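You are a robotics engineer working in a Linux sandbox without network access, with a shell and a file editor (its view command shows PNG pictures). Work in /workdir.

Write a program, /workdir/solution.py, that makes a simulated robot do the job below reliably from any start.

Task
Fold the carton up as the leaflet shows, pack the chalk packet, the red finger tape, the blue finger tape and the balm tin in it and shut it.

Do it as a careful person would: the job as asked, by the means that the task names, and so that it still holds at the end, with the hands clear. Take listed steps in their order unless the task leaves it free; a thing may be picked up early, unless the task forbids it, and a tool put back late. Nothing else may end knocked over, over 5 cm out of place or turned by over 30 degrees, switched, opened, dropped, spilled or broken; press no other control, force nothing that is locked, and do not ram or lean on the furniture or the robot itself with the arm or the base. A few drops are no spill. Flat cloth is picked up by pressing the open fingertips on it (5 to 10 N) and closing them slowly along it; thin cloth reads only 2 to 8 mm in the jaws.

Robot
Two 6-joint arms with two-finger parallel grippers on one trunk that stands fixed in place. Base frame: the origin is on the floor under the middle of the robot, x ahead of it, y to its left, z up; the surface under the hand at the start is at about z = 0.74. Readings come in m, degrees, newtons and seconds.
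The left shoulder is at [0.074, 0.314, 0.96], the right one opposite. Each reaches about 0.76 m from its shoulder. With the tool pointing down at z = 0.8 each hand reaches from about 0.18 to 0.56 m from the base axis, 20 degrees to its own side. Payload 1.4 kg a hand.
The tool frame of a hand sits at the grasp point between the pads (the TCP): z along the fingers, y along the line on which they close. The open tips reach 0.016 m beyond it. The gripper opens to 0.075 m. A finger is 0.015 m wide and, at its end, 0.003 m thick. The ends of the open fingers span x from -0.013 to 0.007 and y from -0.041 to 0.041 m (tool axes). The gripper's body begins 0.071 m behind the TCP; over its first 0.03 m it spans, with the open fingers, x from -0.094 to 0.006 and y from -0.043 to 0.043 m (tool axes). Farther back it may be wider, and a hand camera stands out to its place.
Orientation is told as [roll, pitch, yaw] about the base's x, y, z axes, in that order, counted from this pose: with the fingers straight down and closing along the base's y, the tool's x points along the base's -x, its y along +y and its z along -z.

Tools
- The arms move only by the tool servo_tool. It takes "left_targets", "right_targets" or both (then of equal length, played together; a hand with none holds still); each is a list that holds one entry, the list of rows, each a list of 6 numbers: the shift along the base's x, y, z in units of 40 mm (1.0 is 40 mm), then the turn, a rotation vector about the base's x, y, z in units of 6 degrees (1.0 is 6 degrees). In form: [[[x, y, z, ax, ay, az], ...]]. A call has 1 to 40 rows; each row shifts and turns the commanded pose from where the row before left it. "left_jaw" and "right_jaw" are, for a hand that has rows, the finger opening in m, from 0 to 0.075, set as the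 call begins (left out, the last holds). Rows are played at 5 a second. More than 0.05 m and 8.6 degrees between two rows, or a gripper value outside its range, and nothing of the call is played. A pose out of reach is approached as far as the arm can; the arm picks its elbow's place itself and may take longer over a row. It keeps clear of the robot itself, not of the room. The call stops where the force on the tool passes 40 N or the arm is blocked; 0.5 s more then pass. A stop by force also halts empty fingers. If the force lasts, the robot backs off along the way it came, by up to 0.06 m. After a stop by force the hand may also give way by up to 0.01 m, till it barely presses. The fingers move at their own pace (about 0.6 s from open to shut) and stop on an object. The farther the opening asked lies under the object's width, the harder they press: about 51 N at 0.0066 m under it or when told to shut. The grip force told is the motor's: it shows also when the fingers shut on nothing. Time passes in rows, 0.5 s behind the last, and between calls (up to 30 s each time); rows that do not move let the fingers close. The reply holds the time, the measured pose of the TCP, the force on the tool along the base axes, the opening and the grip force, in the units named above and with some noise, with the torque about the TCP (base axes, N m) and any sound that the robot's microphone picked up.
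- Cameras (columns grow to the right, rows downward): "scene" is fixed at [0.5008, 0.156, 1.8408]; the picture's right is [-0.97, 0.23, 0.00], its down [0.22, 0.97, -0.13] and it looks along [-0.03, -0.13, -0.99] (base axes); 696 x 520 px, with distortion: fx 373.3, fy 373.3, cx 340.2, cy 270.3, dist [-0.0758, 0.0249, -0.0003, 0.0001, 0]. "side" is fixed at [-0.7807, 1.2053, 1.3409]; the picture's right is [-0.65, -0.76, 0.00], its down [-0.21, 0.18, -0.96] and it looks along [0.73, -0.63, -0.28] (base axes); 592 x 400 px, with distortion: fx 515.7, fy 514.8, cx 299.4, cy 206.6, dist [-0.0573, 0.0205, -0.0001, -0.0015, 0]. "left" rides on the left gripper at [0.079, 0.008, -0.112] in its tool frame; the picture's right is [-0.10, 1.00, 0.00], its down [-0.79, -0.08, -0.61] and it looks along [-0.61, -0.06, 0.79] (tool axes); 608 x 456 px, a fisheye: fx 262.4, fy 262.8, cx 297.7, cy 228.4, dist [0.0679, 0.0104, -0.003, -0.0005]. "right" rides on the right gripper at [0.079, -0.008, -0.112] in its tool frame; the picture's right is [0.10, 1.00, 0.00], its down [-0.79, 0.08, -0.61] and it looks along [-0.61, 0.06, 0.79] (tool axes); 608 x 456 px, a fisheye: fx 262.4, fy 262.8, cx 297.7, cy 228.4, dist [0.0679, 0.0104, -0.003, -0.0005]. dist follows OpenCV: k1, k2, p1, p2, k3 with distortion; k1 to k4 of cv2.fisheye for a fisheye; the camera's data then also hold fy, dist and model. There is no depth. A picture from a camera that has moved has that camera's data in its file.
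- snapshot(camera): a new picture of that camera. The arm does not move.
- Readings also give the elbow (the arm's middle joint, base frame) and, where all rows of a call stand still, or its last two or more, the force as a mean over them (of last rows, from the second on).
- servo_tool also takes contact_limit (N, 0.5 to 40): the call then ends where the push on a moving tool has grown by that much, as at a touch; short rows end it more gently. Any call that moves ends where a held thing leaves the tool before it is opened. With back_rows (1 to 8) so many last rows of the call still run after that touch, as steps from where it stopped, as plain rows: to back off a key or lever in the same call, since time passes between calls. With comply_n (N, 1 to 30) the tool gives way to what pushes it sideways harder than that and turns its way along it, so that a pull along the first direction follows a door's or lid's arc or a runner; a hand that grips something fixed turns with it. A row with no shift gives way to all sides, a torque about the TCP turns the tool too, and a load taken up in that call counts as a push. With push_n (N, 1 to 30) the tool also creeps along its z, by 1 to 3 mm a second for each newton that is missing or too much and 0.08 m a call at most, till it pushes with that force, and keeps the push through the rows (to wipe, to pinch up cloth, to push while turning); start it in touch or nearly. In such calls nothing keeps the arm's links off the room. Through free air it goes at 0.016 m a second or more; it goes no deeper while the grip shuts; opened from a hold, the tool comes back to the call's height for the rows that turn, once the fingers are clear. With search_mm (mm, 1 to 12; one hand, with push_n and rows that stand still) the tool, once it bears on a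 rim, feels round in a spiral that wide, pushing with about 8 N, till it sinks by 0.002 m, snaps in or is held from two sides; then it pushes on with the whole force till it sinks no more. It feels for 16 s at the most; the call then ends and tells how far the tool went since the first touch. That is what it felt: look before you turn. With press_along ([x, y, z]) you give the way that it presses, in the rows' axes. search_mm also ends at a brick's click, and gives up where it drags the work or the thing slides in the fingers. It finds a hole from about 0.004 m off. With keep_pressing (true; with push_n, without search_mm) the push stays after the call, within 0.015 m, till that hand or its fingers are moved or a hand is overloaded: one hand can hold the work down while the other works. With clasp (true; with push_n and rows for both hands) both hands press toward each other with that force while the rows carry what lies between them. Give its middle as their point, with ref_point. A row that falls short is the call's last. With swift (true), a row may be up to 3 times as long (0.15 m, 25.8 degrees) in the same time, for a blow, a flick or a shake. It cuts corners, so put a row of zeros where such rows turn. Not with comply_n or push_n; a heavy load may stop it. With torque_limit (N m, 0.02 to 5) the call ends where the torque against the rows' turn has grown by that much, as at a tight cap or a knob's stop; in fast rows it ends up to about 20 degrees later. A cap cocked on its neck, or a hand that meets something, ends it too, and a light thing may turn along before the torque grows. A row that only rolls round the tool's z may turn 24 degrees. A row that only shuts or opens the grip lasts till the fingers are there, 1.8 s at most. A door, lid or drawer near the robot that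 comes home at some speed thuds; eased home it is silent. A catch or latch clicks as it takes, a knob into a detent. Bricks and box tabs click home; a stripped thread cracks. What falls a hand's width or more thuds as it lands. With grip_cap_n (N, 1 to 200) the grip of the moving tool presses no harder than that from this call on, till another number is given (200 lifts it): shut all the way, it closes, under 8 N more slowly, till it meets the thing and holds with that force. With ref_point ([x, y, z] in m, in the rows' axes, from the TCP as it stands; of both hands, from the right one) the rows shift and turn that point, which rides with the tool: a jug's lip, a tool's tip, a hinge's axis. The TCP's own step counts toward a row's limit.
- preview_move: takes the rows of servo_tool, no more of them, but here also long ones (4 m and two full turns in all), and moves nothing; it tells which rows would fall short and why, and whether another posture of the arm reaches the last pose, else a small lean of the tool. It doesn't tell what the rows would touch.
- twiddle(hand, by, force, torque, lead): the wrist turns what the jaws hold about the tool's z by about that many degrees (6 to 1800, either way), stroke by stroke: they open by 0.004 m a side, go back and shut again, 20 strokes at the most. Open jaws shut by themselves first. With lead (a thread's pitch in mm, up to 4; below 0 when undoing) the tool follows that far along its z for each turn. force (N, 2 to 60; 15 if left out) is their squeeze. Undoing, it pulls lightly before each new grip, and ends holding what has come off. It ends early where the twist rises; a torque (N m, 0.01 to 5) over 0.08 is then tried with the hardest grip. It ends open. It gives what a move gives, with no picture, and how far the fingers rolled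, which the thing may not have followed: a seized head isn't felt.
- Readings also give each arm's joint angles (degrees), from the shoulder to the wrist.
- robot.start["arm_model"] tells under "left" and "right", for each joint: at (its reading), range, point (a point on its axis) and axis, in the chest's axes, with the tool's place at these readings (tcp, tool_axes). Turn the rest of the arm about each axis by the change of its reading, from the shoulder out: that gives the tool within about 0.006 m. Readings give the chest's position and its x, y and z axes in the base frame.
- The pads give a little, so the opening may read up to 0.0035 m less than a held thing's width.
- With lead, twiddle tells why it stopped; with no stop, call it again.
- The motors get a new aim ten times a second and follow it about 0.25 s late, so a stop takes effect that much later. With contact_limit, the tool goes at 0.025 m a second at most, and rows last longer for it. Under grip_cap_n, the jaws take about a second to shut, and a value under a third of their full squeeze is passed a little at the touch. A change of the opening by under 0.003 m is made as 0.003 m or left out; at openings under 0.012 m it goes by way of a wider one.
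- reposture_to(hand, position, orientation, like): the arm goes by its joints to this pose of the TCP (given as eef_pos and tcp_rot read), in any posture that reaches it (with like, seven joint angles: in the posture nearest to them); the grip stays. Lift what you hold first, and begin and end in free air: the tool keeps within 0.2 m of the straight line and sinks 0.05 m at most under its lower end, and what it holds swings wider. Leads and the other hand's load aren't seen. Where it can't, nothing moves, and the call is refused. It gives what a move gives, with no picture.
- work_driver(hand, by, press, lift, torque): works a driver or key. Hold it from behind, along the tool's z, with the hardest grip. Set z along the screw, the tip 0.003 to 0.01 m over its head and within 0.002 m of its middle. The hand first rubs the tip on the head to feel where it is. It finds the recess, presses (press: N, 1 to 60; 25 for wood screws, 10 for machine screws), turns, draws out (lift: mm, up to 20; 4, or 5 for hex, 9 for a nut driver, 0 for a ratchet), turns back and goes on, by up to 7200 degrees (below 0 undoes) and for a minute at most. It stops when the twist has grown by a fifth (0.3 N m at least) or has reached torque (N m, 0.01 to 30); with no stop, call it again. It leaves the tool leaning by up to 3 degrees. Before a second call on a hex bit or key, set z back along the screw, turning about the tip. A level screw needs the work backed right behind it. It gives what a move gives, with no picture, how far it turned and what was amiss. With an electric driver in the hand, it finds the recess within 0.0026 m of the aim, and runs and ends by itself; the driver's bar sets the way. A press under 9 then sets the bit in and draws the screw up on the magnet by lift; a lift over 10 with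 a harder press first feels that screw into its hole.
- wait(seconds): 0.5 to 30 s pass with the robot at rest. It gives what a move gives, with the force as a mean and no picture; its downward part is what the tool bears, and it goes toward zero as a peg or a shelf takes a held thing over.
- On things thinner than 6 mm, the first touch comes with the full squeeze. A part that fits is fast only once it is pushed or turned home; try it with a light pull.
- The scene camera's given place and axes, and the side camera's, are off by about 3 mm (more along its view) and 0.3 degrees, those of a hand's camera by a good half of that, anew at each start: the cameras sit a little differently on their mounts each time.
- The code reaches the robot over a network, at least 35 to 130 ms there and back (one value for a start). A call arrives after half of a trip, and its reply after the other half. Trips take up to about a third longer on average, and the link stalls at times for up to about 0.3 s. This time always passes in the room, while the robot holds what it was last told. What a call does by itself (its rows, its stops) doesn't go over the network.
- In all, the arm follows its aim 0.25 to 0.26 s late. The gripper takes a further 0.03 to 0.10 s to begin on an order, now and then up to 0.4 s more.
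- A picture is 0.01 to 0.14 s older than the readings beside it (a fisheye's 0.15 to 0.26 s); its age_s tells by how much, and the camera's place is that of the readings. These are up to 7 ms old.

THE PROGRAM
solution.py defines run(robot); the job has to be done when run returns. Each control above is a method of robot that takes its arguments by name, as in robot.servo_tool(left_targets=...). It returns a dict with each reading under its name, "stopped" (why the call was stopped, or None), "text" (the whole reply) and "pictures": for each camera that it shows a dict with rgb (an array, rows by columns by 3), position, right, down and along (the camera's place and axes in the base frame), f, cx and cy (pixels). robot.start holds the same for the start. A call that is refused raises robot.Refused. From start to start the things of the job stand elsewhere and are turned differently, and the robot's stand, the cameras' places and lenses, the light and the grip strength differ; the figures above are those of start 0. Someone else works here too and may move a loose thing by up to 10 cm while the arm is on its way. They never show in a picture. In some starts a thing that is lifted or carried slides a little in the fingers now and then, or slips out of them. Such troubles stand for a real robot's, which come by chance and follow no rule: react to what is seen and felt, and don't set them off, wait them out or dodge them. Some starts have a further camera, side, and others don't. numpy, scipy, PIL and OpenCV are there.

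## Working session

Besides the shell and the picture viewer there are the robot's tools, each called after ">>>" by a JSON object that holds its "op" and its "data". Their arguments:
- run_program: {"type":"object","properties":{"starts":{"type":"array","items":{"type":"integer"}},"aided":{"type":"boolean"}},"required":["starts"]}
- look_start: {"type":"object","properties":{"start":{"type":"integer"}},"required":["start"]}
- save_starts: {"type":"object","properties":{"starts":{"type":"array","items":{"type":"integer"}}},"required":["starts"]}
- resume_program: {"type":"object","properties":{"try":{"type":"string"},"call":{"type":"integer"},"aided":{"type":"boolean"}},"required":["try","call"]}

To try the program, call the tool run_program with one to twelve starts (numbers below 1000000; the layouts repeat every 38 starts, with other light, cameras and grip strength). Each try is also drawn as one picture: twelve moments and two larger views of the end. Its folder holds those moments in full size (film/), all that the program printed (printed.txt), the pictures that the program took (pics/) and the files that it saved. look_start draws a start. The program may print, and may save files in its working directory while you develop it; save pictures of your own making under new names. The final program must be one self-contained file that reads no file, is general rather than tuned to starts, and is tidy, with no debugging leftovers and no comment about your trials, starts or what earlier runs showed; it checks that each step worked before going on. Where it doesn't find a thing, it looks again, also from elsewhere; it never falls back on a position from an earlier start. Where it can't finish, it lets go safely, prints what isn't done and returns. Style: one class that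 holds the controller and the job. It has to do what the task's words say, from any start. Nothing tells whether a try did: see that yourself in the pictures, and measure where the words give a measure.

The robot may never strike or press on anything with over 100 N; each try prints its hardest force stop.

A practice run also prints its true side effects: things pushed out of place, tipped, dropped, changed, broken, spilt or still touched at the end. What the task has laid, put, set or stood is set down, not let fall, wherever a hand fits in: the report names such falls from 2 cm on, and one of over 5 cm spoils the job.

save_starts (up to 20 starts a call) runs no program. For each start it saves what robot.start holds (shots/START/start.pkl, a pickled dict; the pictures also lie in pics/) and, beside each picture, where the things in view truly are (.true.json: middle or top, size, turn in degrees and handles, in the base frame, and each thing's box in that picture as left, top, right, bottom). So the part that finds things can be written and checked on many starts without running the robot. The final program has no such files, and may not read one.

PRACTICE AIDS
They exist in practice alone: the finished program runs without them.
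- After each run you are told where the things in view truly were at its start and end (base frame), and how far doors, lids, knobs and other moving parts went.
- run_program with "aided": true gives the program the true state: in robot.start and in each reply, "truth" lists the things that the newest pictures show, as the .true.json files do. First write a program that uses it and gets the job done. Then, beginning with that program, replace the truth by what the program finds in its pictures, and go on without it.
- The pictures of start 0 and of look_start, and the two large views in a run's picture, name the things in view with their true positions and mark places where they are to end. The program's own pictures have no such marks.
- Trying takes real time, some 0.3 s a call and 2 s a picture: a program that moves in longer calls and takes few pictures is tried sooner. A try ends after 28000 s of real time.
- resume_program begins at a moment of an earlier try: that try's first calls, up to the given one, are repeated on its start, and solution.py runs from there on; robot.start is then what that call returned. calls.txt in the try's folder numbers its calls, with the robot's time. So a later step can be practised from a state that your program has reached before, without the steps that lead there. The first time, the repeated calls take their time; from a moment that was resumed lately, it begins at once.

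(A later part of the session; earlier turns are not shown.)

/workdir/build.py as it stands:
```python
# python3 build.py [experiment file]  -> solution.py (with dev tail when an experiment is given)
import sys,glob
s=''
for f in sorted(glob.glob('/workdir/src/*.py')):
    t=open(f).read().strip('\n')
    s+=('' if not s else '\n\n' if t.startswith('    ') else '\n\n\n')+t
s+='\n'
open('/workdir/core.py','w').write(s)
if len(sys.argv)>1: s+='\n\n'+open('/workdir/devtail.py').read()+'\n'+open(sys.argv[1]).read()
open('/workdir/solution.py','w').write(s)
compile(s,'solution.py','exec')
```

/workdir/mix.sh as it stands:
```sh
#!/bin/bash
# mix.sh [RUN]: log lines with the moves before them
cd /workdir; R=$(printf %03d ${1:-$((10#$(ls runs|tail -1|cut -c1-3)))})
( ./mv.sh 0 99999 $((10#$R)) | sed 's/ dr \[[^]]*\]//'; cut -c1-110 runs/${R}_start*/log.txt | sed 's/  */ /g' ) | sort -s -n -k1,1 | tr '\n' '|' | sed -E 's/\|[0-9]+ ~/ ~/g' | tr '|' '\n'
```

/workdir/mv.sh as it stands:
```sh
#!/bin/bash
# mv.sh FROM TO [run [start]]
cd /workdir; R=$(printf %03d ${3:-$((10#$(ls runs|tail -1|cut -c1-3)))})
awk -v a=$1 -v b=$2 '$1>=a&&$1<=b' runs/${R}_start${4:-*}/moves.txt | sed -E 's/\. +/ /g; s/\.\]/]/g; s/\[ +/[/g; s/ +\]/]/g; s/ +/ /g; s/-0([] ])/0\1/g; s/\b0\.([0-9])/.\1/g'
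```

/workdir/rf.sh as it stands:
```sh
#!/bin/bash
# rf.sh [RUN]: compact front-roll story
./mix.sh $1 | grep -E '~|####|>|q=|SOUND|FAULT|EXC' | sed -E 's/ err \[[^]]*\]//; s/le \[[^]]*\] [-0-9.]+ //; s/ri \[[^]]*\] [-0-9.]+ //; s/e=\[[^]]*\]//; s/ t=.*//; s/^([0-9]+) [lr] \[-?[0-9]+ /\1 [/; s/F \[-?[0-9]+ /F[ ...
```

```bash
cd /workdir
cat src/a_head.py src/b_class.py src/e_about.py
```

```text
"""Folds a flat mailer carton, packs four small things into it and shuts it."""
import re
from collections import namedtuple
from itertools import product
from types import SimpleNamespace

import cv2
import numpy as np
from scipy.optimize import least_squares
from scipy.spatial import KDTree
from scipy.spatial.transform import Rotation

HANDS = {"left": 1, "right": -1}       # and the sign of y on their side
X, Y, UP = np.eye(3)
DEGREE = np.pi / 180
TABLE = 0.74
TABLE_MIDDLE = np.array([0.5, 0.05])   # of the part that is searched
TABLE_GRID = np.stack(np.meshgrid(np.arange(0.1, 1, 0.005), np.arange(-0.75, 0.75, 0.005), TABLE,
                                  indexing="ij"), -1)[:, :, 0]
HOME = np.array([0.29, 0.34, 0.88])    # where the left hand waits; the right one opposite
TIP = np.array([0, 0, 0.016])          # the fingertips, in the tool frame
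JAW = 0.075                            # the widest opening
DOWN = np.diag([-1.0, 1.0, -1.0])      # the tool's axes at roll = pitch = yaw = 0

# The arms: which of the told joints move, and how these give way.
JOINTS = [0, 1, 3, 4, 5, 6]
STIFFNESS = np.array([80.0, 80, 80, 10, 10, 10])               # N m / rad
FRICTION = np.radians([0.33, 1.15, 0.95, 0.9, 0.75, 0.62])       # lag behind the command
FLEX = np.radians([0.12, 0.08, 0.15, 0.55, 0.55, 0.55])        # unread bend per N m
TRUE_POSTURE = np.radians([0, 35, 85, 60, 90, 0])              # where the read TCP is right, whatever the joints' zeros
STRAIGHT_ELBOW = np.radians(18)                                # the arm shakes when it is straighter
GRIPPER_CORNERS = np.array([[-0.044, 0.075, -0.09], [-0.044, -0.075, -0.09], [0.1, 0, -0.12]])
HULL = np.array([[x, y * sign, z] for sign in (1, -1) for x, y, z in (
    (0, 0.041, 0.016), (-0.094, 0.043, -0.071), (-0.044, 0.062, -0.09), (0.1, 0.018, -0.12), (-0.044, 0.04, -0.24))])
CHEST_FRONT, CHEST_MARGIN = 0.15, 0.01
LINK_MASS = np.array([1.3, 1.0, 0.45, 0.4, 0.7])
# Likely size of an arm's errors: joint zeros, sag, shift and tilt against the scene camera, link lengths, camera mount.
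ARM_ERROR = np.r_[np.radians([0.8, 0.8, 0.8, 3, 2, 3]), np.radians([0.1, 0.2, 0.5, 0.5]), [0.007, 0.007, 0.004],
                  np.radians([0.4] * 2), [0.006] * 2, [0.0015] * 3]

SIGHTS = 24                            # views from which these are learnt
UNEXPLAINED = np.repeat([0.0008, 0.2 * DEGREE], 3)             # what is left of them in a view
FAIR_FIT = 0.43                        # the least share of the carton's rims that a view must bear out

# A point of a path: the tool's `spot` is `at` a place, the tool has the axes `turn`
# and pushes there with `force`.
Way = namedtuple("Way", "at turn force spot", defaults=(np.zeros(3), TIP))


class Fault(Exception):
    """A step did not go as planned."""


class Stopped(Fault):
    """The robot has stopped a move."""


class OutOfReach(Fault):
    """The work would have to lie farther ahead by `shift`, or nearer if that is negative."""

    def __init__(self, hand, shift):
        super().__init__(f"the work is too {'near' if shift > 0 else 'far'} for the {hand} hand")
        self.shift = shift


def sin(degrees):
    return np.sin(np.radians(degrees))


def cos(degrees):
    return np.cos(np.radians(degrees))


def unit(vector):
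    return np.asarray(vector, float) / np.linalg.norm(vector)


def wrap(degrees):
    return (degrees + 180) % 360 - 180


def spin(vector):
    """The rotation matrix of a rotation vector."""
    return Rotation.from_rotvec(vector).as_matrix()


def about(axis, degrees):
    return spin(unit(axis) * np.radians(degrees))


def between(a, b):
    """The rotation vector that turns the axes a into the axes b."""
    return Rotation.from_matrix(b @ a.T).as_rotvec()


def square(matrix):
    """The nearest rotation matrix."""
    u, _, v = np.linalg.svd(matrix)
    return u @ v


def slant(camera, lean=0, way=X, tilt=0):
    """Tool axes with the camera on a given side and the fingers down.

    The fingers then swing toward `way` by `tilt`, and away from the camera's side by `lean`.
    """
    z = unit(way * sin(tilt) - UP * cos(tilt))
    x = unit(camera - z * (z @ camera))
    return about(np.cross(UP, camera), lean) @ np.stack([x, np.cross(z, x), z], 1)


def finger(turn, side, opening):
    """In the tool frame, the tip of the finger that lies toward `side`."""
    return TIP + Y * np.sign(turn[:, 1] @ side) * opening / 2


def hull(way):
    """The outermost points of the hand."""
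    return way.at + (HULL - way.spot) @ way.turn.T


def raised(way, level):
    """The way, without its push, lifted till no part of the hand is under the level."""
    return Way(way.at + UP * max(0, level - hull(way)[:, 2].min()), way.turn, spot=way.spot)


def rising(out, angle):
    """The direction of card that lay along `out` and is folded up by the angle."""
    return out * cos(angle) + UP * sin(angle)

class CartonPacker:
    """The controller and the job."""

    def __init__(self, robot):
        self.robot, self.now = robot, robot.start
        self.arms = {hand: self.make_arm(hand) for hand in HANDS}
        self.lost = set()                       # hands whose commanded pose the robot has changed by itself
        self.clicks = 0
        self.table_colour = {camera: table_colour(develop(robot.start["pictures"][camera])) for camera in ("scene", *HANDS)}
        self.edge = self.wall = -np.inf         # x of the table's near edge, y of the wall on the right
        self.leaflet = np.zeros((0, 3))         # the part of the table that it covers
        self.foot = np.inf                      # the least x of that part
        self.place = None                       # of the carton: x, y, heading
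        self.folds = dict.fromkeys(PARTS, 0.0)
        self.locked = []                        # parts that the clicked tabs hold square
        self.misses = 0                         # looks in a row that did not show the carton as expected
        self.items = {}                         # name: place
        for hand in HANDS:
            self.arms[hand].bias = self.chain(hand, TRUE_POSTURE)[2][:3]
            self.take_over(hand)

    def steps(self):
        return [("finding the carton and the things", self.get_bearings),
                ("making room", self.make_room),
                ("folding the sides up", self.fold_sides),
                ("folding the ears in", self.fold_ears),
                ("folding the front wall up and rolling it in", self.fold_front),
                ("creasing the lid's wings and flap", self.crease_lid),
                ("folding the back wall up", self.fold_back),
                ("packing", self.pack),
                ("shutting the lid", self.shut)]

    def work(self):
        """Do the steps in order, and leave the hands clear whatever comes of them."""
        steps = self.steps()
        for number, (_, step) in enumerate(steps):
            try:
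                step()
            except Exception as trouble:
                print(f"Gave up: {trouble}. Not done:", "; ".join(name for name, _ in steps[number:]))
                break
        self.recover()

    def persist(self, failure, look, done, act, tries=4):
        """Look, and act till a look shows that it is done; `act` gets the number of its try."""
        for attempt in range(tries + 1):
            try:
                look()
                if done():
                    return
                if attempt < tries:
                    act(attempt)
            except Fault as fault:
                print("Trying again:", fault)
                self.recover()
        raise Fault(failure)
    # ------------------------------------------------------------------ getting about the carton

    def at(self, x, y, z=0.0):
        """A point given in the carton's frame."""
        return np.r_[self.place[:2], TABLE] + about(UP, self.place[2]) @ [x, y, z]

    @property
    def lidward(self):
        return about(UP, self.place[2]) @ Y

    @property
    def robotward(self):
        return about(UP, self.place[2]) @ X * self.near

    def outward(self, hand):
        """From the carton toward the end that the hand works at."""
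        return self.lidward if hand == self.back else -self.lidward

    def other(self, hand):
        return self.front if hand == self.back else self.back

    def clearance(self, start, end):
        """The level at which a hand passes over all that stands near the line between two points."""
        turns, shifts = panel_frames(self.place, self.folds)
        owner = RIMS[:, 6].astype(int)
        points = np.einsum("nij,nj->ni", turns[owner], RIMS[:, :3]) + shifts[owner] - start * [1, 1, 0]
        run = (end - start)[:2]
        nearest = np.clip(points[:, :2] @ run / max(run @ run, 1e-9), 0, 1)[:, None] * run
        return points[np.linalg.norm(points[:, :2] - nearest, axis=1) < 0.11, 2].max(initial=TABLE + 0.025) + 0.025

    def homeward(self, hand, point):
        return unit(np.r_[self.arms[hand].points[0, :2] - point[:2], 0])

    def lifted(self, hand, way, level):
        """The way raised to the level; the fingers swing outward, or toward plumb, where the arm would not reach so high."""
        axis, plumb = np.cross(UP, self.homeward(hand, way.at)), np.cross(UP, way.turn[:, 2])
        swings = sorted(product(range(0, 49, 8), (0, 0.3, 0.6, 1)), key=lambda swing: swing[0] + 45 * swing[1])
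        for bend, (lean, share) in product((np.radians(27), STRAIGHT_ELBOW), swings):
            above = raised(way._replace(turn=about(axis, lean) @ spin(plumb * share) @ way.turn), level)
            q = self.posture(hand, above)
            if above.at[2] == way.at[2] or q is not None and self.elbow(hand, q) > bend:
                return above
        raise Fault(f"the {hand} hand cannot get up so high")

    def rise(self, hand, level):
        """Stop pushing, and lift the hand to the level."""
        here = self.aim(hand, self.arms[hand].spot)
        if here.force.any() or hull(here)[:, 2].min() < level - 0.004:
            self.move({hand: [raised(here, 0), self.lifted(hand, here, level)]})

    def travel(self, hand, way, jaw=None):
        """Go over the top of everything to a point of a path, and come down on it."""
        level = self.clearance(self.aim(hand).at, way.at)
        self.rise(hand, level)
        if hand in self.lost:
            self.find_command(hand)
        above = self.lifted(hand, way, level)
        self.move({hand: above}, step=0.03, degrees=7, **({} if jaw is None else dict(jaws={hand: jaw}, cap=200)))
        if above.at[2] > way.at[2] or way.force.any():
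            self.move({hand: way}, step=0.012)

    def withdraw(self, hand):
        home = HOME * [1, HANDS[hand], 1]
        if np.linalg.norm((self.aim(hand).at - home)[:2]) > 0.01:
            self.travel(hand, Way(home, DOWN))

    def recover(self):
        """Let go of the card and get both hands up and out of each other's way, from wherever they are."""
        first, second = sorted(HANDS, key=lambda hand: self.arms[hand].post is not None)
        for hand in first, second, first:       # the second may have been in the way of the first
            try:
                if hand in self.lost:
                    self.take_over(hand)
                if 0.002 < self.width(hand) < JAW - 0.005:
                    self.grip(hand, JAW, cap=200)
                self.rise(hand, TABLE + 0.13)
                if hand in self.lost:
                    self.find_command(hand)
                if self.place is not None:
                    self.withdraw(hand)
            except Fault as fault:
                print(f"The {hand} hand could not draw back:", fault)

    def hold(self, hand, spot, tilt, force, inward=0):
        """Hold the carton down at a spot of its frame, with shut fingers that slant in from the hand's end."""
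        if self.arms[hand].post != spot:
            turns = (slant(self.robotward, lean, -self.outward(hand), tilt) for lean in (0, 10, 20))
            way, = self.choose(hand, ([Way(self.at(*spot), turn, -force * UP - inward * self.outward(hand))]
                                      for turn in turns), elbow=30)
            self.travel(hand, Way(way.at + 0.006 * UP, way.turn), 0)
            self.move({hand: way}, step=0.004)
            self.arms[hand].post = spot

    def peer(self, hand, way, unsure):
        """Look at the carton from a pose, or from nearer home if that is out of reach, and note what has changed."""
        homeward, level = self.homeward(hand, way.at), hull(way)[:, 2].min() + 0.025 * (self.misses % 3)
        askew = np.arctan2(np.cross(way.turn[:, 0], homeward)[2], way.turn[:, 0] @ homeward)
        ways = (raised(Way(way.at + homeward * short,
                           about(np.cross(UP, homeward), 250 * short) @ spin(UP * askew * share) @ way.turn), level)
                for short, share in ((0, 0), (0.015, 0), (-0.02, 0), (0.03, 0.15), (0.06, 0.4), (0.1, 0.8), (0.14, 1)))
        self.travel(hand, self.choose(hand, ([way] for way in ways))[0], JAW)
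        view = self.view(hand)
        self.note(view, unsure)
        return view

    def look(self, hand, spot, camera, unsure, lean=15):
        """Look at a spot of the carton's frame from a side."""
        point = self.at(*spot)
        self.peer(hand, raised(Way(point, slant(camera, lean)), max(TABLE + 0.09, self.clearance(point, point))), unsure)

    def fold(self, failure, look, done, act, tries):
        """Persist in a fold; slide the carton where it has strayed, or where the work is out of reach."""
        def act_or_slide(attempt):
            ahead = np.clip(self.place[0], self.first_bench[0], self.bench[0] + 0.05)
            if (abs(np.r_[self.place[:2] - [ahead, self.bench[1]], wrap(self.place[2] - self.bench[2])]) > [0.04, 0.035, 9]).any():
                return self.bring(ahead)
            try:
                act(attempt)
            except OutOfReach as trouble:
                self.recover()
                self.bring(max(self.place[0] + trouble.shift, self.edge + 0.04))

        self.persist(failure, look, done, act_or_slide, tries)

    def bring_back(self):
        if self.place[0] > self.bench[0] + 0.02:
            self.bring(self.bench[0])

    def bring(self, ahead):
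        """Slide the carton, under a fingertip of each hand, till it lies square at the bench and so far ahead."""
        def miss():
            return np.r_[goal[:2] - self.place[:2], wrap(goal[2] - self.place[2])]

        def there():
            return (abs(miss()) < np.multiply([0.006, 0.012, 2.5], 1 + max(0, drags - 2) / 2)).all()

        def drag(attempt):
            nonlocal drags
            shift = miss() * 0.6 ** (attempt - drags)       # a shorter drag after one that could not be made
            places = [self.place + shift * part for part in np.linspace(0, 1, 2 + int(abs(shift[2]) / 8))]
            paths = {}
            for hand, y in (self.front, -0.06), (self.back, 0.19):
                x = self.near * np.clip((self.at(0, y)[0] - ahead) * 0.6, -0.06, min(0.06, ahead - self.edge - 0.025))
                points = [np.r_[place[:2], TABLE] + about(UP, place[2]) @ [x, y, CARD] for place in places]
                pull = unit(points[-1] - points[0]) * 5.5
                paths[hand] = self.choose(hand, (
                    [Way(point, slant(-X, lean), pull - 12 * UP) for point, lean in zip(points, np.linspace(*leans, len(points)))]
                    for leans in sorted(product((0, 12, 24), repeat=2), key=sum)))
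            drags += 1
            for hand, ways in paths.items():
                self.travel(hand, Way(ways[0].at + 0.003 * UP, ways[0].turn), 0)
            self.move({hand: ways[0]._replace(force=-12 * UP) for hand, ways in paths.items()}, step=0.004)
            starts = {hand: self.place_of(hand) - ways[0].at for hand, ways in paths.items()}
            self.move(paths, step=0.008)
            for _ in range(3):
                lags = {hand: (ways[-1].at + starts[hand] - self.place_of(hand)) * [1, 1, 0] for hand, ways in paths.items()}
                if max(map(np.linalg.norm, lags.values())) > 0.004:
                    self.move({hand: ways[-1]._replace(force=self.arms[hand].force + 170 * lags[hand].clip(-0.015, 0.015))
                               for hand, ways in paths.items()})
            ends = {hand: Way(np.r_[self.place_of(hand)[:2], TABLE + CARD], ways[-1].turn) for hand, ways in paths.items()}
            self.place = self.place + 0.9 * shift
            self.move({hand: [way._replace(force=-12 * UP), way, self.lifted(hand, way, TABLE + 0.08)]
                       for hand, way in ends.items()})

        goal, drags = np.r_[ahead, self.bench[1:]], 0
        self.persist("the carton does not slide into place",
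                     lambda: self.look(self.front, (0, -0.06), self.outward(self.front), {}), there, drag, 10)
```

```bash
cd /workdir && cat src/c_arm.py
```

```text
    # ------------------------------------------------------------------ the arms

    def make_arm(self, hand):
        start = self.robot.start
        model = start["arm_model"][hand]
        origin, chest = np.array(start["chest position"]), np.array(start["chest axes"]).T
        return SimpleNamespace(
            zero=np.radians(model["at"])[JOINTS], limits=np.radians(model["range"])[JOINTS],
            points=np.array(model["point"])[JOINTS] @ chest.T + origin,
            axes=np.array([unit(chest @ model["axis"][j]) for j in JOINTS]),
            tcp=chest @ model["tcp"] + origin, turn=square(chest @ np.array(model["tool_axes"]).T),
            error=np.zeros(len(ARM_ERROR)), droop=np.zeros(6), post=None)

    def chain(self, hand, q):
        """By the told model: TCP, tool axes, Jacobian, and the joints' places and axes."""
        arm = self.arms[hand]
        turn, shift, points, axes = np.eye(3), np.zeros(3), [], []
        for point, axis, step in zip(arm.points, arm.axes, spin(arm.axes * (q - arm.zero)[:, None])):
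            points.append(turn @ point + shift)
            axes.append(turn @ axis)
            shift = shift + turn @ (point - step @ point)
            turn = turn @ step
        tcp, points, axes = turn @ arm.tcp + shift, np.array(points), np.array(axes)
        return tcp, turn @ arm.turn, np.vstack([np.cross(axes, tcp - points).T, axes.T]), points, axes

    def true_pose(self, hand, q, error=None):
        """Where the tool truly is when the joints read q."""
        e = self.arms[hand].error if error is None else error
        tcp, turn, _, points, axes = self.chain(hand, q)
        centres = np.vstack([(points[1:4] + points[2:5]) / 2, points[4], tcp + turn @ [-0.044, 0, -0.1]])
        mass = np.cumsum(LINK_MASS[::-1])[::-1]
        moment = np.cumsum((centres * LINK_MASS[:, None])[::-1], 0)[::-1] - mass[:, None] * points[1:]
        weight = (axes[1:] * np.cross(moment, -9.81 * UP)).sum(1)[:4] - [9, 5, 0.5, 0]
        tcp, turn, _, points, _ = self.chain(hand, q + e[:6] + np.r_[0, e[6:10] * weight, 0])
        tcp = tcp + e[15:17] @ (points[2:4] - points[1:3])
        tilt = spin(np.r_[e[13:15], 0])
        return points[0] + tilt @ (tcp - points[0]) + e[10:13] - self.arms[hand].bias @ e[:6], tilt @ turn

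    def elbow(self, hand, q):
        """The elbow's bend as it is read, or as it truly is if that is less."""
        arm = self.arms[hand]
        shoulder, joint, wrist = self.chain(hand, q + arm.error[:6])[3][1:4]
        upper, fore = np.linalg.norm([joint - shoulder, wrist - joint], axis=1)
        spans = np.linalg.norm([wrist - shoulder, wrist - shoulder - arm.bias @ arm.error[:6]], axis=1)
        read, true = np.arccos(np.clip((spans ** 2 - upper ** 2 - fore ** 2) / (2 * upper * fore), -1, 1))
        return q[2] + min(0, true - read)

    def solve(self, hand, tcp, turn, q):
        """The joint readings near q that truly give this pose, or None if it is out of reach."""
        limits = self.arms[hand].limits
        for _ in range(50):
            here, axes = self.true_pose(hand, q)
            miss = np.r_[tcp - here, 0.2 * between(axes, turn)]
            if np.linalg.norm(miss) < 2e-4:
                return q
            jacobian = self.chain(hand, q)[2] * np.repeat([1, 0.2], 3)[:, None]
            step = np.linalg.solve(jacobian.T @ jacobian + 1e-5 * np.eye(6), jacobian.T @ miss)
            q = np.clip(q + step * min(1, 0.4 / np.abs(step).max()), limits[:, 0] + 0.05, limits[:, 1] - 0.05)
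        return None

    def posture(self, hand, way):
        """The usual, elbow-up joint angles for a point of a path, or None."""
        foot = self.arms[hand].points[0]
        heading = np.arctan2(way.at[1] - foot[1], way.at[0] - foot[0])
        first = self.arms[hand].axes[0, 2] * heading
        return self.solve(hand, way.at - way.turn @ way.spot, way.turn,
                          np.r_[first, np.radians([30, 100, 30, 90, 0])])

    def clear_of_room(self, way):
        """Whether the hand keeps off the wall and off the leaflet, which leans back from its foot."""
        points = hull(way)
        shadow = points[:, :2] - (points[:, 2:] - TABLE) * X[:2]
        return (points[:, 1].min() > self.wall + 0.005
                and np.linalg.norm(shadow[:, None] - self.leaflet[:, :2], axis=2).min(initial=1) > 0.004)

    def hindrance(self, hand, ways, elbow=40):
        """What keeps the arm from following the ways in comfort: "reach", "body", or None."""
        arm, q, rows = self.arms[hand], self.posture(hand, ways[0]), []
        tcp, turn = self.chain(hand, arm.command)[:2]
        for way in ways:
            q = None if q is None else self.solve(hand, way.at - way.turn @ way.spot, way.turn, q)
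            if q is None or self.elbow(hand, q) < np.radians(elbow) or not self.clear_of_room(way):
                return "reach"
            command = q + way.force @ self.lever(hand, q, way.spot) * (1 / STIFFNESS + FLEX)
            if np.minimum(command - arm.limits[:, 0], arm.limits[:, 1] - command).min() < np.radians(4):
                return "reach"
            to, axes = self.chain(hand, command)[:2]
            to = to - CHEST_MARGIN * X * (to[0] < 0.35)
            if (to + GRIPPER_CORNERS @ axes.T)[:, 0].min() < CHEST_FRONT:
                return "body"
            rows.append(np.r_[(to - tcp) / 0.04, np.degrees(between(turn, axes)) / 6].tolist())
            tcp, turn = to, axes
        text = self.call("preview_move", **{hand + "_targets": [rows]})["text"]
        return None if "would fall" not in text else "body" if "robot's body" in text else "reach"

    def choose(self, hand, plans, elbow=40):
        """The first of the plans (each a list of ways) that suits the arm."""
        hindrances = []
        for ways in plans:
            hindrances.append(self.hindrance(hand, ways, elbow))
            if not hindrances[-1]:
                return ways
        raise OutOfReach(hand, 0.016 if "body" in hindrances else -0.016)

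    def joints(self, hand):
        """The joint readings, sharpened by the finer reading of the tool's pose."""
        q = np.radians(self.now[hand + "_joint angles"])[JOINTS]
        tcp, turn, jacobian, _, _ = self.chain(hand, q)
        read = Rotation.from_euler("xyz", self.now[hand + "_tcp_rot"], degrees=True).as_matrix() @ DOWN
        miss = np.r_[self.now[hand + "_eef_pos"] - tcp, between(turn, read)]
        return q + np.clip(0.5 * np.linalg.lstsq(jacobian, miss, rcond=1e-2)[0], -0.002, 0.002)

    def load(self, hand):
        """The joint torques that go into pushing on something."""
        arm = self.arms[hand]
        return STIFFNESS * (arm.command - self.joints(hand) - FRICTION * arm.heading - arm.droop)

    def pose(self, hand):
        return self.true_pose(hand, self.joints(hand) - FLEX * self.load(hand))

    def place_of(self, hand, spot=TIP):
        tcp, turn = self.pose(hand)
        return tcp + turn @ spot

    def lever(self, hand, q, spot):
        """The Jacobian of a spot of the tool."""
        _, turn, jacobian, _, _ = self.chain(hand, q + self.arms[hand].error[:6])
        return jacobian[:3] + np.cross(jacobian[3:].T, turn @ spot).T

    def push(self, hand, spot=TIP):
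        """The force with which the spot pushes, told mostly by the joints with least friction."""
        weight = 1 / (FRICTION * STIFFNESS)
        lever = self.lever(hand, self.joints(hand), spot)
        return np.linalg.lstsq(lever.T * weight[:, None], self.load(hand) * weight, rcond=None)[0]

    def aim(self, hand, spot=TIP):
        """The last point of the hand's path."""
        tcp, turn = self.true_pose(hand, self.arms[hand].goal)
        return Way(tcp + turn @ spot, turn, self.arms[hand].force, spot)

    def width(self, hand):
        return self.now[hand + "_width"]

    def call(self, control, **arguments):
        try:
            reply = getattr(self.robot, control)(**arguments)
        except self.robot.Refused as refusal:
            raise Fault(f"{control} was refused: {refusal}") from refusal
        if "left_eef_pos" in reply:
            self.now = reply
        self.clicks += sum(heard.count("click") for heard in re.findall(r"heard:.*", reply["text"]))
        return reply

    def take_over(self, hand):
        """Plan on from where the arm reads, as the robot does after a stop."""
        arm = self.arms[hand]
        arm.goal = arm.command = self.joints(hand)
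        arm.heading, arm.force, arm.spot, arm.post = np.zeros(6), np.zeros(3), TIP, None

    def line(self, hand, ways, step, degrees):
        """Rows (joints, force, spot) along straight lines through the ways; joints bridge what is out of reach."""
        q, last = self.arms[hand].goal, self.aim(hand, ways[0].spot)
        rows, skipped = [np.r_[q, last.force, last.spot]], 0
        for way in ways:
            turn = between(last.turn, way.turn)
            count = int(np.ceil(max(np.linalg.norm(way.at - last.at) / step, 1e-3,
                                    np.degrees(np.linalg.norm(turn)) / degrees,
                                    np.linalg.norm(way.force - last.force) / 3)))
            for part in np.arange(1, count + 1) / count:
                at, force, spot = (last[k] + part * (way[k] - last[k]) for k in (0, 2, 3))
                axes = spin(turn * part) @ last.turn
                q = (self.posture(hand, Way(at, axes, spot=spot)) if skipped
                     else self.solve(hand, at - axes @ spot, axes, rows[-1][:6]))
                if q is not None and self.elbow(hand, q) > STRAIGHT_ELBOW:
                    rows += list(np.linspace(rows[-1], np.r_[q, force, spot], skipped + 2)[1:])
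                    skipped = 0
                elif part < 1:
                    skipped += 1
                else:
                    raise Fault(f"the {hand} hand cannot reach {at.round(3)}")
            last = way
        return rows[1:]

    def move(self, paths, step=0.02, degrees=5, jaws=None, cap=None):
        """Move one hand or both along their ways, by at most `step` and `degrees` a row."""
        self.play({hand: self.line(hand, [ways] if isinstance(ways, Way) else ways, step, degrees)
                   for hand, ways in paths.items()}, jaws, cap)

    def grip(self, hand, opening, cap=None, rows=5):
        arm = self.arms[hand]
        self.play({hand: [np.r_[arm.goal, arm.force, arm.spot]] * rows}, {hand: opening}, cap, ease=False)

    def play(self, plans, jaws=None, cap=None, ease=True):
        """Play planned rows; the command leads them by what friction, droop and the push will take."""
        commands, ends = {}, {}
        longest = max(len(plan) for plan in plans.values())
        beat = np.arange(longest + 3 if ease and longest > 1 else longest)
        pace = np.minimum(1, np.minimum((beat + 1) / 2.5, (len(beat) - beat) / 4)) if ease else np.ones(longest)
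        for hand, plan in plans.items():
            arm = self.arms[hand]
            plan = np.array([np.r_[arm.goal, arm.force, arm.spot]] + list(plan))
            along = np.cumsum(pace) / pace.sum() * (len(plan) - 1)
            plan = np.stack([np.interp(along, np.arange(len(plan)), column) for column in plan.T], 1)
            goal, heading, commands[hand] = arm.goal, arm.heading, []
            for q, force, spot in zip(plan[:, :6], plan[:, 6:9], plan[:, 9:]):
                heading, goal = np.clip(heading + (q - goal) / np.radians(0.15), -1, 1), q
                command = (q + FRICTION * heading + arm.droop
                           + force @ self.lever(hand, q, spot) * (1 / STIFFNESS + FLEX))
                commands[hand].append(np.clip(command, arm.limits[:, 0] + 0.02, arm.limits[:, 1] - 0.02))
            ends[hand] = dict(goal=goal, heading=heading, force=force, spot=spot, post=None)
        extras = {hand + "_jaw": float(np.clip(opening, 0, JAW)) for hand, opening in (jaws or {}).items()}
        self.send(commands, dict(extras, grip_cap_n=cap) if cap else extras)
        for hand, end in ends.items():
            vars(self.arms[hand]).update(end)

    def rows(self, hand, commands):
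        """The rows of servo_tool that lead through these commanded joint angles."""
        poses = [self.chain(hand, q)[:2] for q in [self.arms[hand].command, *commands]]
        return np.array([np.r_[(b[0] - a[0]) / 0.04, np.degrees(between(a[1], b[1])) / 6]
                         for a, b in zip(poses, poses[1:])])

    def send(self, commands, extras):
        """Send commanded joint angles to the robot, as many at a time as it takes."""
        hands, stops = list(commands), 0
        todo = np.array(list(commands.values()))
        while todo.shape[1]:
            rows = np.array([self.rows(hand, part) for hand, part in zip(hands, todo)])
            size = np.maximum(np.linalg.norm(rows[..., :3], axis=2) / 1.2, np.linalg.norm(rows[..., 3:], axis=2) / 1.4)
            split = size.max(0).astype(int) + 1
            count = np.searchsorted(np.cumsum(split), 40, side="right")
            rows = np.repeat(rows[:, :count] / split[:count, None], split[:count], axis=1)
            order = {hand + "_targets": [part.tolist()] for hand, part in zip(hands, rows)}
            if np.abs(rows).max() > 1e-6 and "would fall" in self.call("preview_move", **order)["text"]:
                raise Fault("a move would fall short")
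            stopped = self.call("servo_tool", **order, **extras)["stopped"]
            if not stopped:
                for hand, part in zip(hands, todo):
                    self.arms[hand].command = part[count - 1]
                todo = todo[:, count:]
                continue
            # A stop halts both arms where they are. Carry on from there if card has only slid between the
            # fingers, or if an arm that hangs askew counts as blocked although it has arrived.
            self.lost |= set(HANDS)
            stops += 1
            where = re.search(r"row (\d+) \((\w+) hand", stopped)
            if not where or stops > 4 or not re.search("held thing left|blocked", stopped):
                raise Stopped(stopped)
            todo = todo[:, np.searchsorted(np.cumsum(split), int(where[1])):]
            todo = np.array([todo[hands.index(hand)] if hand in hands else
                             np.tile(self.arms[hand].command, (todo.shape[1], 1)) for hand in HANDS])
            hands = list(HANDS)
            if "blocked" in stopped:
                if abs(todo[hands.index(where[2]), 0] - self.joints(where[2])).max() > 4 * DEGREE:
                    raise Stopped(stopped)
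                todo[hands.index(where[2]), 0] = self.joints(where[2])
            for hand in HANDS:
                self.arms[hand].command = self.joints(hand)

    def find_command(self, hand):
        """After a stop, tell the robot anew, in free air, which pose the hand is commanded to."""
        tcp, turn = self.chain(hand, self.arms[hand].command)[:2]
        angles = Rotation.from_matrix(turn @ DOWN.T).as_euler("xyz", degrees=True)
        self.call("reposture_to", hand=hand, position=tcp.tolist(), orientation=angles.tolist(),
                  like=list(self.now[hand + "_joint angles"]))
        self.lost.discard(hand)

    def lead(self, hand, steps, force, most, slack=0.006):
        """Push something along the steps, (way, direction), with whatever force it turns out to take."""
        for way, direction in steps:
            for _ in range(4):
                self.move({hand: way._replace(force=way.force + force * direction)}, step=0.01)
                lag = (way.at - self.place_of(hand, way.spot)) @ direction
                give = (direction @ self.lever(hand, self.arms[hand].goal, way.spot)) ** 2 @ (1 / STIFFNESS + FLEX)
                spent, force = force == most, np.clip(force + 0.7 * lag / give, 0, most)
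                if lag < slack or spent:
                    break
        return force
```

```bash
cd /workdir && ./rf.sh 137 141 2>&1 | head -40; grep -n "" runs/137_start141/log.txt | sed -n '/fold_front/,$p' | sed -E 's/\. +/ /g; s/\.\]/]/g; s/\[ +/[/g; s/ +\]/]/g; s/ +/ /g; s/array//g; s/\b0\.([0-9])/.\1/g' | cut -c1-220 | head -50
```

```text
256 #### make_room
256 #### make_room
256 #### bring
256 #### make_room
256 #### make_room
256 #### make_room
256 #### bring
256 #### make_room
256 #### bring
256 #### make_room
256 #### make_room
261 #### make_room
261 > set_aside balm tin
261 q=0.71
261 #### make_room
261 > set_aside chalk packet
261 > set_aside balm tin
261 q=0.73
261 q=0.81
261 > set_aside red finger tape
261 > set_aside red finger tape
263 > carry balm tin
263 > carry chalk packet
263 > carry balm tin
263 > carry red finger tape
263 > carry red finger tape
266 > set_aside blue finger tape
268 > carry blue finger tape
271 > set_aside red finger tape
271 #### make_room
271 #### bring
273 > carry red finger tape
276 #### make_room
276 #### bring
276 q=0.75
280 #### bring
280 #### bring
281 q=0.68
283 #### bring
283 > set_aside red finger tape
60:762 #### fold_front t=777 real=786
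61:767 le [.413 .055] 177.2 q=.69
62:767 > start_fold left .0 .0
63:791 le [.412 .055] 177.2 q=.66 iw=15
64:800 > lift_front
65:815 le [.412 .054] 177.5 q=.72 fw=44 iw=19
66:815 #### roll_front t=842 real=861
67:835 !! FAULT Fault('the inner wall does not go over the ears') [('act_or_slide', 1090), ('act', 1377), ('f', 1970), ('roll_front', 1434)] 
68:849 le [.413 .054] 177.5 q=.82 fw=56 iw=56
69:856 #### roll_front t=896 real=913
70:900 le [.415 .057] 177.6 q=.82 fw=88 iw=23
71:900 > press_wall_top
72:933 le [.415 .057] 177.7 q=.85 fw=88 iw=17
73:949 !! STOP stopped in row 14 (left hand): the held thing left the tool; the commanded pose is now the measured one
74:957 > press_wall_top
75:992 le [.414 .057] 177.9 q=.76 fw=0 iw=60
76:999 > lift_front
77:1014 le [.412 .056] 177.5 q=.79 fw=8 iw=25
78:1014 > lift_front
79:1029 le [.412 .056] 177.4 q=.70 fw=21 iw=39
80:1029 #### roll_front t=1120 real=1139
81:1079 le [.414 .06] 177.8 q=.77 fw=9 iw=32
82:1079 > lift_front
83:1094 le [.412 .056] 177.5 q=.72 fw=15 iw=6
84:1094 > lift_front
85:1109 le [.405 .057] 177.6 q=.29 fw=20 iw=11
86:1109 > lift_front
87:1124 le [.407 .056] 177.5 q=.58 fw=19 iw=24
88:1124 > lift_front
89:1139 le [.411 .052] 177.6 q=.14 fw=4 iw=19
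90:1139 > lift_front
91:1154 le [.415 .081] 177.6 q=.47 fw=64 iw=4
92:1154 #### roll_front t=1286 real=1337
93:1191 !! STOP stopped in row 1 (left hand): the held thing left the tool; the commanded pose is now the measured one
94:1203 le [.416 .067] 177.8 q=.59 fw=29 iw=24
95:1203 #### roll_front t=1341 real=1404
96:1247 le [.416 .061] 177.7 q=.65 fw=13 iw=84
97:1247 > lift_front
98:1262 le [.413 .057] 177.4 q=.67 fw=17 iw=4
99:1262 > lift_front
100:1279 le [.414 .057] 177.5 q=.67 fw=21 iw=8
101:1279 EXC [('logged', 1943), ('f', 1970), ('fold_front', 1380), ('fold', 1095), ('persist', 470)] Fault("the inner wall's tabs do not click in")
102:1288 #### end t=1454 real=1524
103:1289 truth {}
```

```bash
cd /workdir && cat rf.sh; cat pe.py | head -30; ./mv.sh 815 900 137 141 | cut -c1-200; sed -n 40,61p runs/137_start141/log.txt | cut -c1-200
```

```text
#!/bin/bash
# rf.sh [RUN]: compact front-roll story
./mix.sh $1 | grep -E '~|####|>|q=|SOUND|FAULT|EXC' | sed -E 's/ err \[[^]]*\]//; s/le \[[^]]*\] [-0-9.]+ //; s/ri \[[^]]*\] [-0-9.]+ //; s/e=\[[^]]*\]//; s/ t=.*//; s/^([0-9]+) [lr] \[-?[0-9]+ /\1 [/; s/F \[-?[0-9]+ /F[/; s/(fw|wt|iw)=//g' | cut -c1-90
# draw views with the ESTIMATED state after note(): python3 pe.py RUN_startN:call ...
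from tr import *
C=mk(); ims=[]
for a in sys.argv[1:]:
    r,k=a.split(':'); f=glob.glob(f'runs/{r}/p{int(k):04d}*.pkl')[0]; v,d=load(f)
    c=C; c.place,c.folds=d['place'],dict(d['folds']); c.overview=lambda:0; c.find_carton=lambda *v:(c.place,c.folds); rec=[]
    def fit(*a):
        r=type(c).fit(c,*a); rec.append((r[2],r[0],r[1],a[0].eye,a[0].axes,len(a[4])==4 and a[4][0]==6)); return r
    c.fit=fit
    try: c.note(v,d['unsure'] or {})
    except Fault: pass
    q,place,folds,v.eye,v.axes,_=max((r for r in rec if r[-1]),key=lambda r:r[0])
    print(a,round(q,2),*[f"{''.join(w[0] for w in p.split())}={folds[p]:.0f}/{d['ang'].get(p,0):.0f}" for p in PARTS[1:]])
    ims.append(draw(v,place,folds,text=a[4:]))
sheet(ims,min(2 if len(ims)==4 else 3,len(ims)),sc=.8 if len(ims)>2 else 1)
817 l [1 -151 137] err [-.6 1.5 .9] dr [1 0 0] F [0 0 0] w 44.5 g .0
819 l [-1 -151 69] err [.6 .7 1.7] dr [0 0 0] F [0 0 -1] w 44.5 g .0
821 l [0 -79 71] err [-.3 -1.1 2.7] dr [-1 0 0] F [0 -4 -1] w 44.5 g .0
823 l [-1 -69 66] err [.4 -5 -.1] dr [-1 0 0] F [0 -7 -7] w 44.5 g .1
825 l [-2 -63 58] err [1.3 -5.7 -4.4] dr [0 0 0] F [0 -4 -10] w 44.9 g .7
827 l [-2 -63 56] err [1.5 -5.1 -3] dr [-1 -1 0] F [0 2 -12] w 45.2 g 3.5
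829 l [-1 -62 55] err [.9 -6.1 -3.6] dr [-1 -1 0] F [0 0 -14] w 45.2 g 2.2
831 l [-1 -62 54] err [1.2 -6 -4.9] dr [-1 -1 0] F [-1 -3 -17] w 45.2 g 2.8
833 l [-2 -62 53] err [1.6 -5.7 -5.6] dr [-1 -1 0] F [-1 -6 -20] w 44.9 g 1.9
835 l [-1 -67 126] err [.5 -.5 -1.1] dr [0 1 0] F [0 0 0] w 44.5 g .2
836 l [0 -67 128] err [-.3 -1 .3] dr [0 1 0] F [1 0 0] w 74.5 g .1
838 l [1 -67 156] err [-1.3 -.3 -1.2] dr [0 1 0] F [0 0 1] w 74.5 g .1
840 l [133 -280 143] err [1.2 -.2 2.6] dr [0 0 0] F [0 0 -2] w 74.5 g .1
842 r [10 9 137] err [.6 -.5 -5.3] dr [0 0 0] F [0 0 1] w .0 g 44.2
844 r [105 397 140] err [-.2 2.2 -.2] dr [0 0 0] F [0 0 0] w .0 g 43.9
847 l [-1 -122 109] err [1.5 1.5 .6] dr [0 0 0] F [0 0 0] w 74.5 g .2
852 r [9 10 132] err [1.4 -.4 2.5] dr [0 0 0] F [0 1 0] w .0 g 44.0
854 r [9 8 12] err [.9 2.5 3.2] dr [0 0 0] F [0 0 0] w .0 g 44.1
856 r [8 7 11] err [2 3.3 7.9] dr [0 -1 0] F [0 0 -23] w .0 g 43.6
858 l [1 -121 117] err [-.4 1.5 .1] dr [0 0 0] F [0 0 0] w 74.5 g .1
860 l [0 -151 161] err [-.2 .9 .7] dr [1 0 0] F [0 0 1] w 36.7 g .1
862 l [3 -150 64] err [-3.3 .5 0] dr [0 0 0] F [0 0 0] w 36.7 g .1
864 l [3 -100 65] err [-2.7 0 1.4] dr [0 0 0] F [0 -2 -1] w 36.7 g .0
866 l [3 -80 67] err [-2.9 .1 2.8] dr [-1 1 0] F [1 -2 -1] w 36.7 g .1
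868 l [3 -66 66] err [-2.6 .1 1.9] dr [-1 1 0] F [0 -2 -1] w 36.7 g .0
870 l [1 -57 67] err [-1.3 .8 3.1] dr [-1 0 0] F [0 -2 -2] w 36.7 g .5
872 l [-1 -60 48] err [.4 -5.2 -10.6] dr [0 -1 -1] F [0 0 -9] w 28.1 g 1.9
874 l [-2 -64 45] err [1.8 -1.2 -11.3] dr [1 -1 -1] F [0 2 -9] w 25.4 g 2.6
876 l [-1 -59 37] err [1.4 .2 -7.1] dr [0 -1 0] F [0 1 -11] w 25.4 g 3.4
878 l [3 -59 18] err [-2.7 1.3 -17.9] dr [1 0 0] F [0 2 -6] w 25.4 g 2.0
880 l [4 -58 10] err [-4.3 .7 -15.6] dr [1 1 0] F [0 2 -7] w 25.4 g 2.9
882 l [6 -75 9] err [-6.2 -2.4 -7.3] dr [-1 1 0] F [0 1 -3] w 16.8 g 11.3
883 l [5 -79 9] err [-5.2 1.6 -7] dr [0 1 0] F [0 0 -3] w 8.6 g 29.1
884 l [6 -83 6] err [-5.6 5.2 -9.9] dr [1 1 0] F [0 0 -1] w 29.6 g .1
886 l [2 -80 21] err [-1.5 2.7 -1.1] dr [1 0 0] F [0 -1 0] w 29.6 g .0
887 l [-1 -78 23] err [.8 1 1.2] dr [1 0 0] F [0 0 -1] w 11.7 g 5.9
889 l [-3 -78 8] err [2.5 -.1 -4.2] dr [0 -1 0] F [0 0 -14] w 12.5 g 11.6
891 l [1 -79 4] err [-.5 1.1 -4.4] dr [1 0 0] F [0 0 2] w 11.7 g 6.6
892 l [1 -80 3] err [-.5 1.8 -4.7] dr [1 0 0] F [0 0 2] w 29.6 g .1
893 l [1 -79 3] err [-.8 1.4 -4.8] dr [1 0 0] F [0 0 2] w 59.7 g .1
895 l [0 -80 98] err [-.4 2 -1.8] dr [1 0 0] F [0 0 1] w 59.7 g .0
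898 l [3 -120 90] err [-2.9 .2 -.1] dr [0 1 0] F [1 0 -1] w 74.9 g .1
611  > squeeze_ear right 48.922 0.014
633   ri [0.412 0.057] 177.9 q=0.77 lbe=88
635 #### fold_ear left 1 t=658 real=645
642   le [0.413 0.054] 177.5 q=0.77 rfe=-42
649  > start_ear left -41.788
667   le [0.413 0.055] 177.6 q=0.77 rfe=50
667  > squeeze_ear left 49.847 0.014
689   le [0.415 0.057] 177.7 q=0.75 rfe=89
689 #### fold_ear left -1 t=715 real=710
694   le [0.415 0.056] 177.7 q=0.70 lfe=-16
694  > start_ear left -15.636
712   le [0.414 0.055] 177.4 q=0.68 lfe=50
712  > squeeze_ear left 49.643 0.014
734   le [0.415 0.057] 177.7 q=0.69 lfe=90
734 #### right_side -1 t=758 real=762
739   le [0.415 0.056] 177.6 q=0.75 ls=81
739  > swing left 72.0 97.0
757   le [0.415 0.056] 177.7 q=0.70 ls=90
757 #### right_side 1 t=774 real=782
762   le [0.414 0.054] 177.5 q=0.70 rs=88
762 #### fold_front  t=777 real=786
767   le [0.413 0.055] 177.2 q=0.69
```

```bash
cd /workdir && python3 build.py >/dev/null && python3 pe.py 137_start141:815 137_start141:849 137_start141:900 137_start141:933; cat an.py | head -20; python3 an.py 137_start141 2>&1 | tail -22
```

```text
137_start141:815 0.72 fw=44/0 wt=0/0 iw=19/0 bw=0/0 l=0/0 f=0/0 rs=94/0 rfe=88/0 rbe=77/0 rw=0/0 ls=89/0 lfe=86/0 lbe=86/0 lw=0/0
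137_start141:849 0.82 fw=56/0 wt=0/0 iw=56/0 bw=0/0 l=0/0 f=0/0 rs=96/0 rfe=87/0 rbe=76/0 rw=0/0 ls=90/0 lfe=87/0 lbe=90/0 lw=0/0
137_start141:900 0.82 fw=88/0 wt=71/0 iw=23/0 bw=0/0 l=0/0 f=0/0 rs=96/0 rfe=87/0 rbe=77/0 rw=0/0 ls=90/0 lfe=87/0 lbe=90/0 lw=0/0
137_start141:933 0.85 fw=88/0 wt=73/0 iw=17/0 bw=0/0 l=0/0 f=0/0 rs=97/0 rfe=87/0 rbe=77/0 rw=0/0 ls=89/0 lfe=87/0 lbe=90/0 lw=0/0
# python3 an.py RUN_startN FROM TO part,part : true angles at each saved view
import sys,glob,pickle
for f in sorted(glob.glob(f'runs/{sys.argv[1]}/p*.pkl')):
    k=int(f[-10:-6])
    if int(sys.argv[2])<=k<=int(sys.argv[3]):
        d=pickle.load(open(f,'rb')); seen={t['name'][7:].replace('lid flap','flap').replace('lid wing','wing'):t['now'] for t in d['truth'] if 'now' in t}
        print(k,*[f"{''.join(w[0] for w in p.split())}={v:.0f}" for p,v in seen.items() if any(x in p for x in sys.argv[4].split(','))])
Traceback (most recent call last):
  File "/workdir/an.py", line 5, in <module>
    if int(sys.argv[2])<=k<=int(sys.argv[3]):
           ~~~~~~~~^^^
IndexError: list index out of range
```

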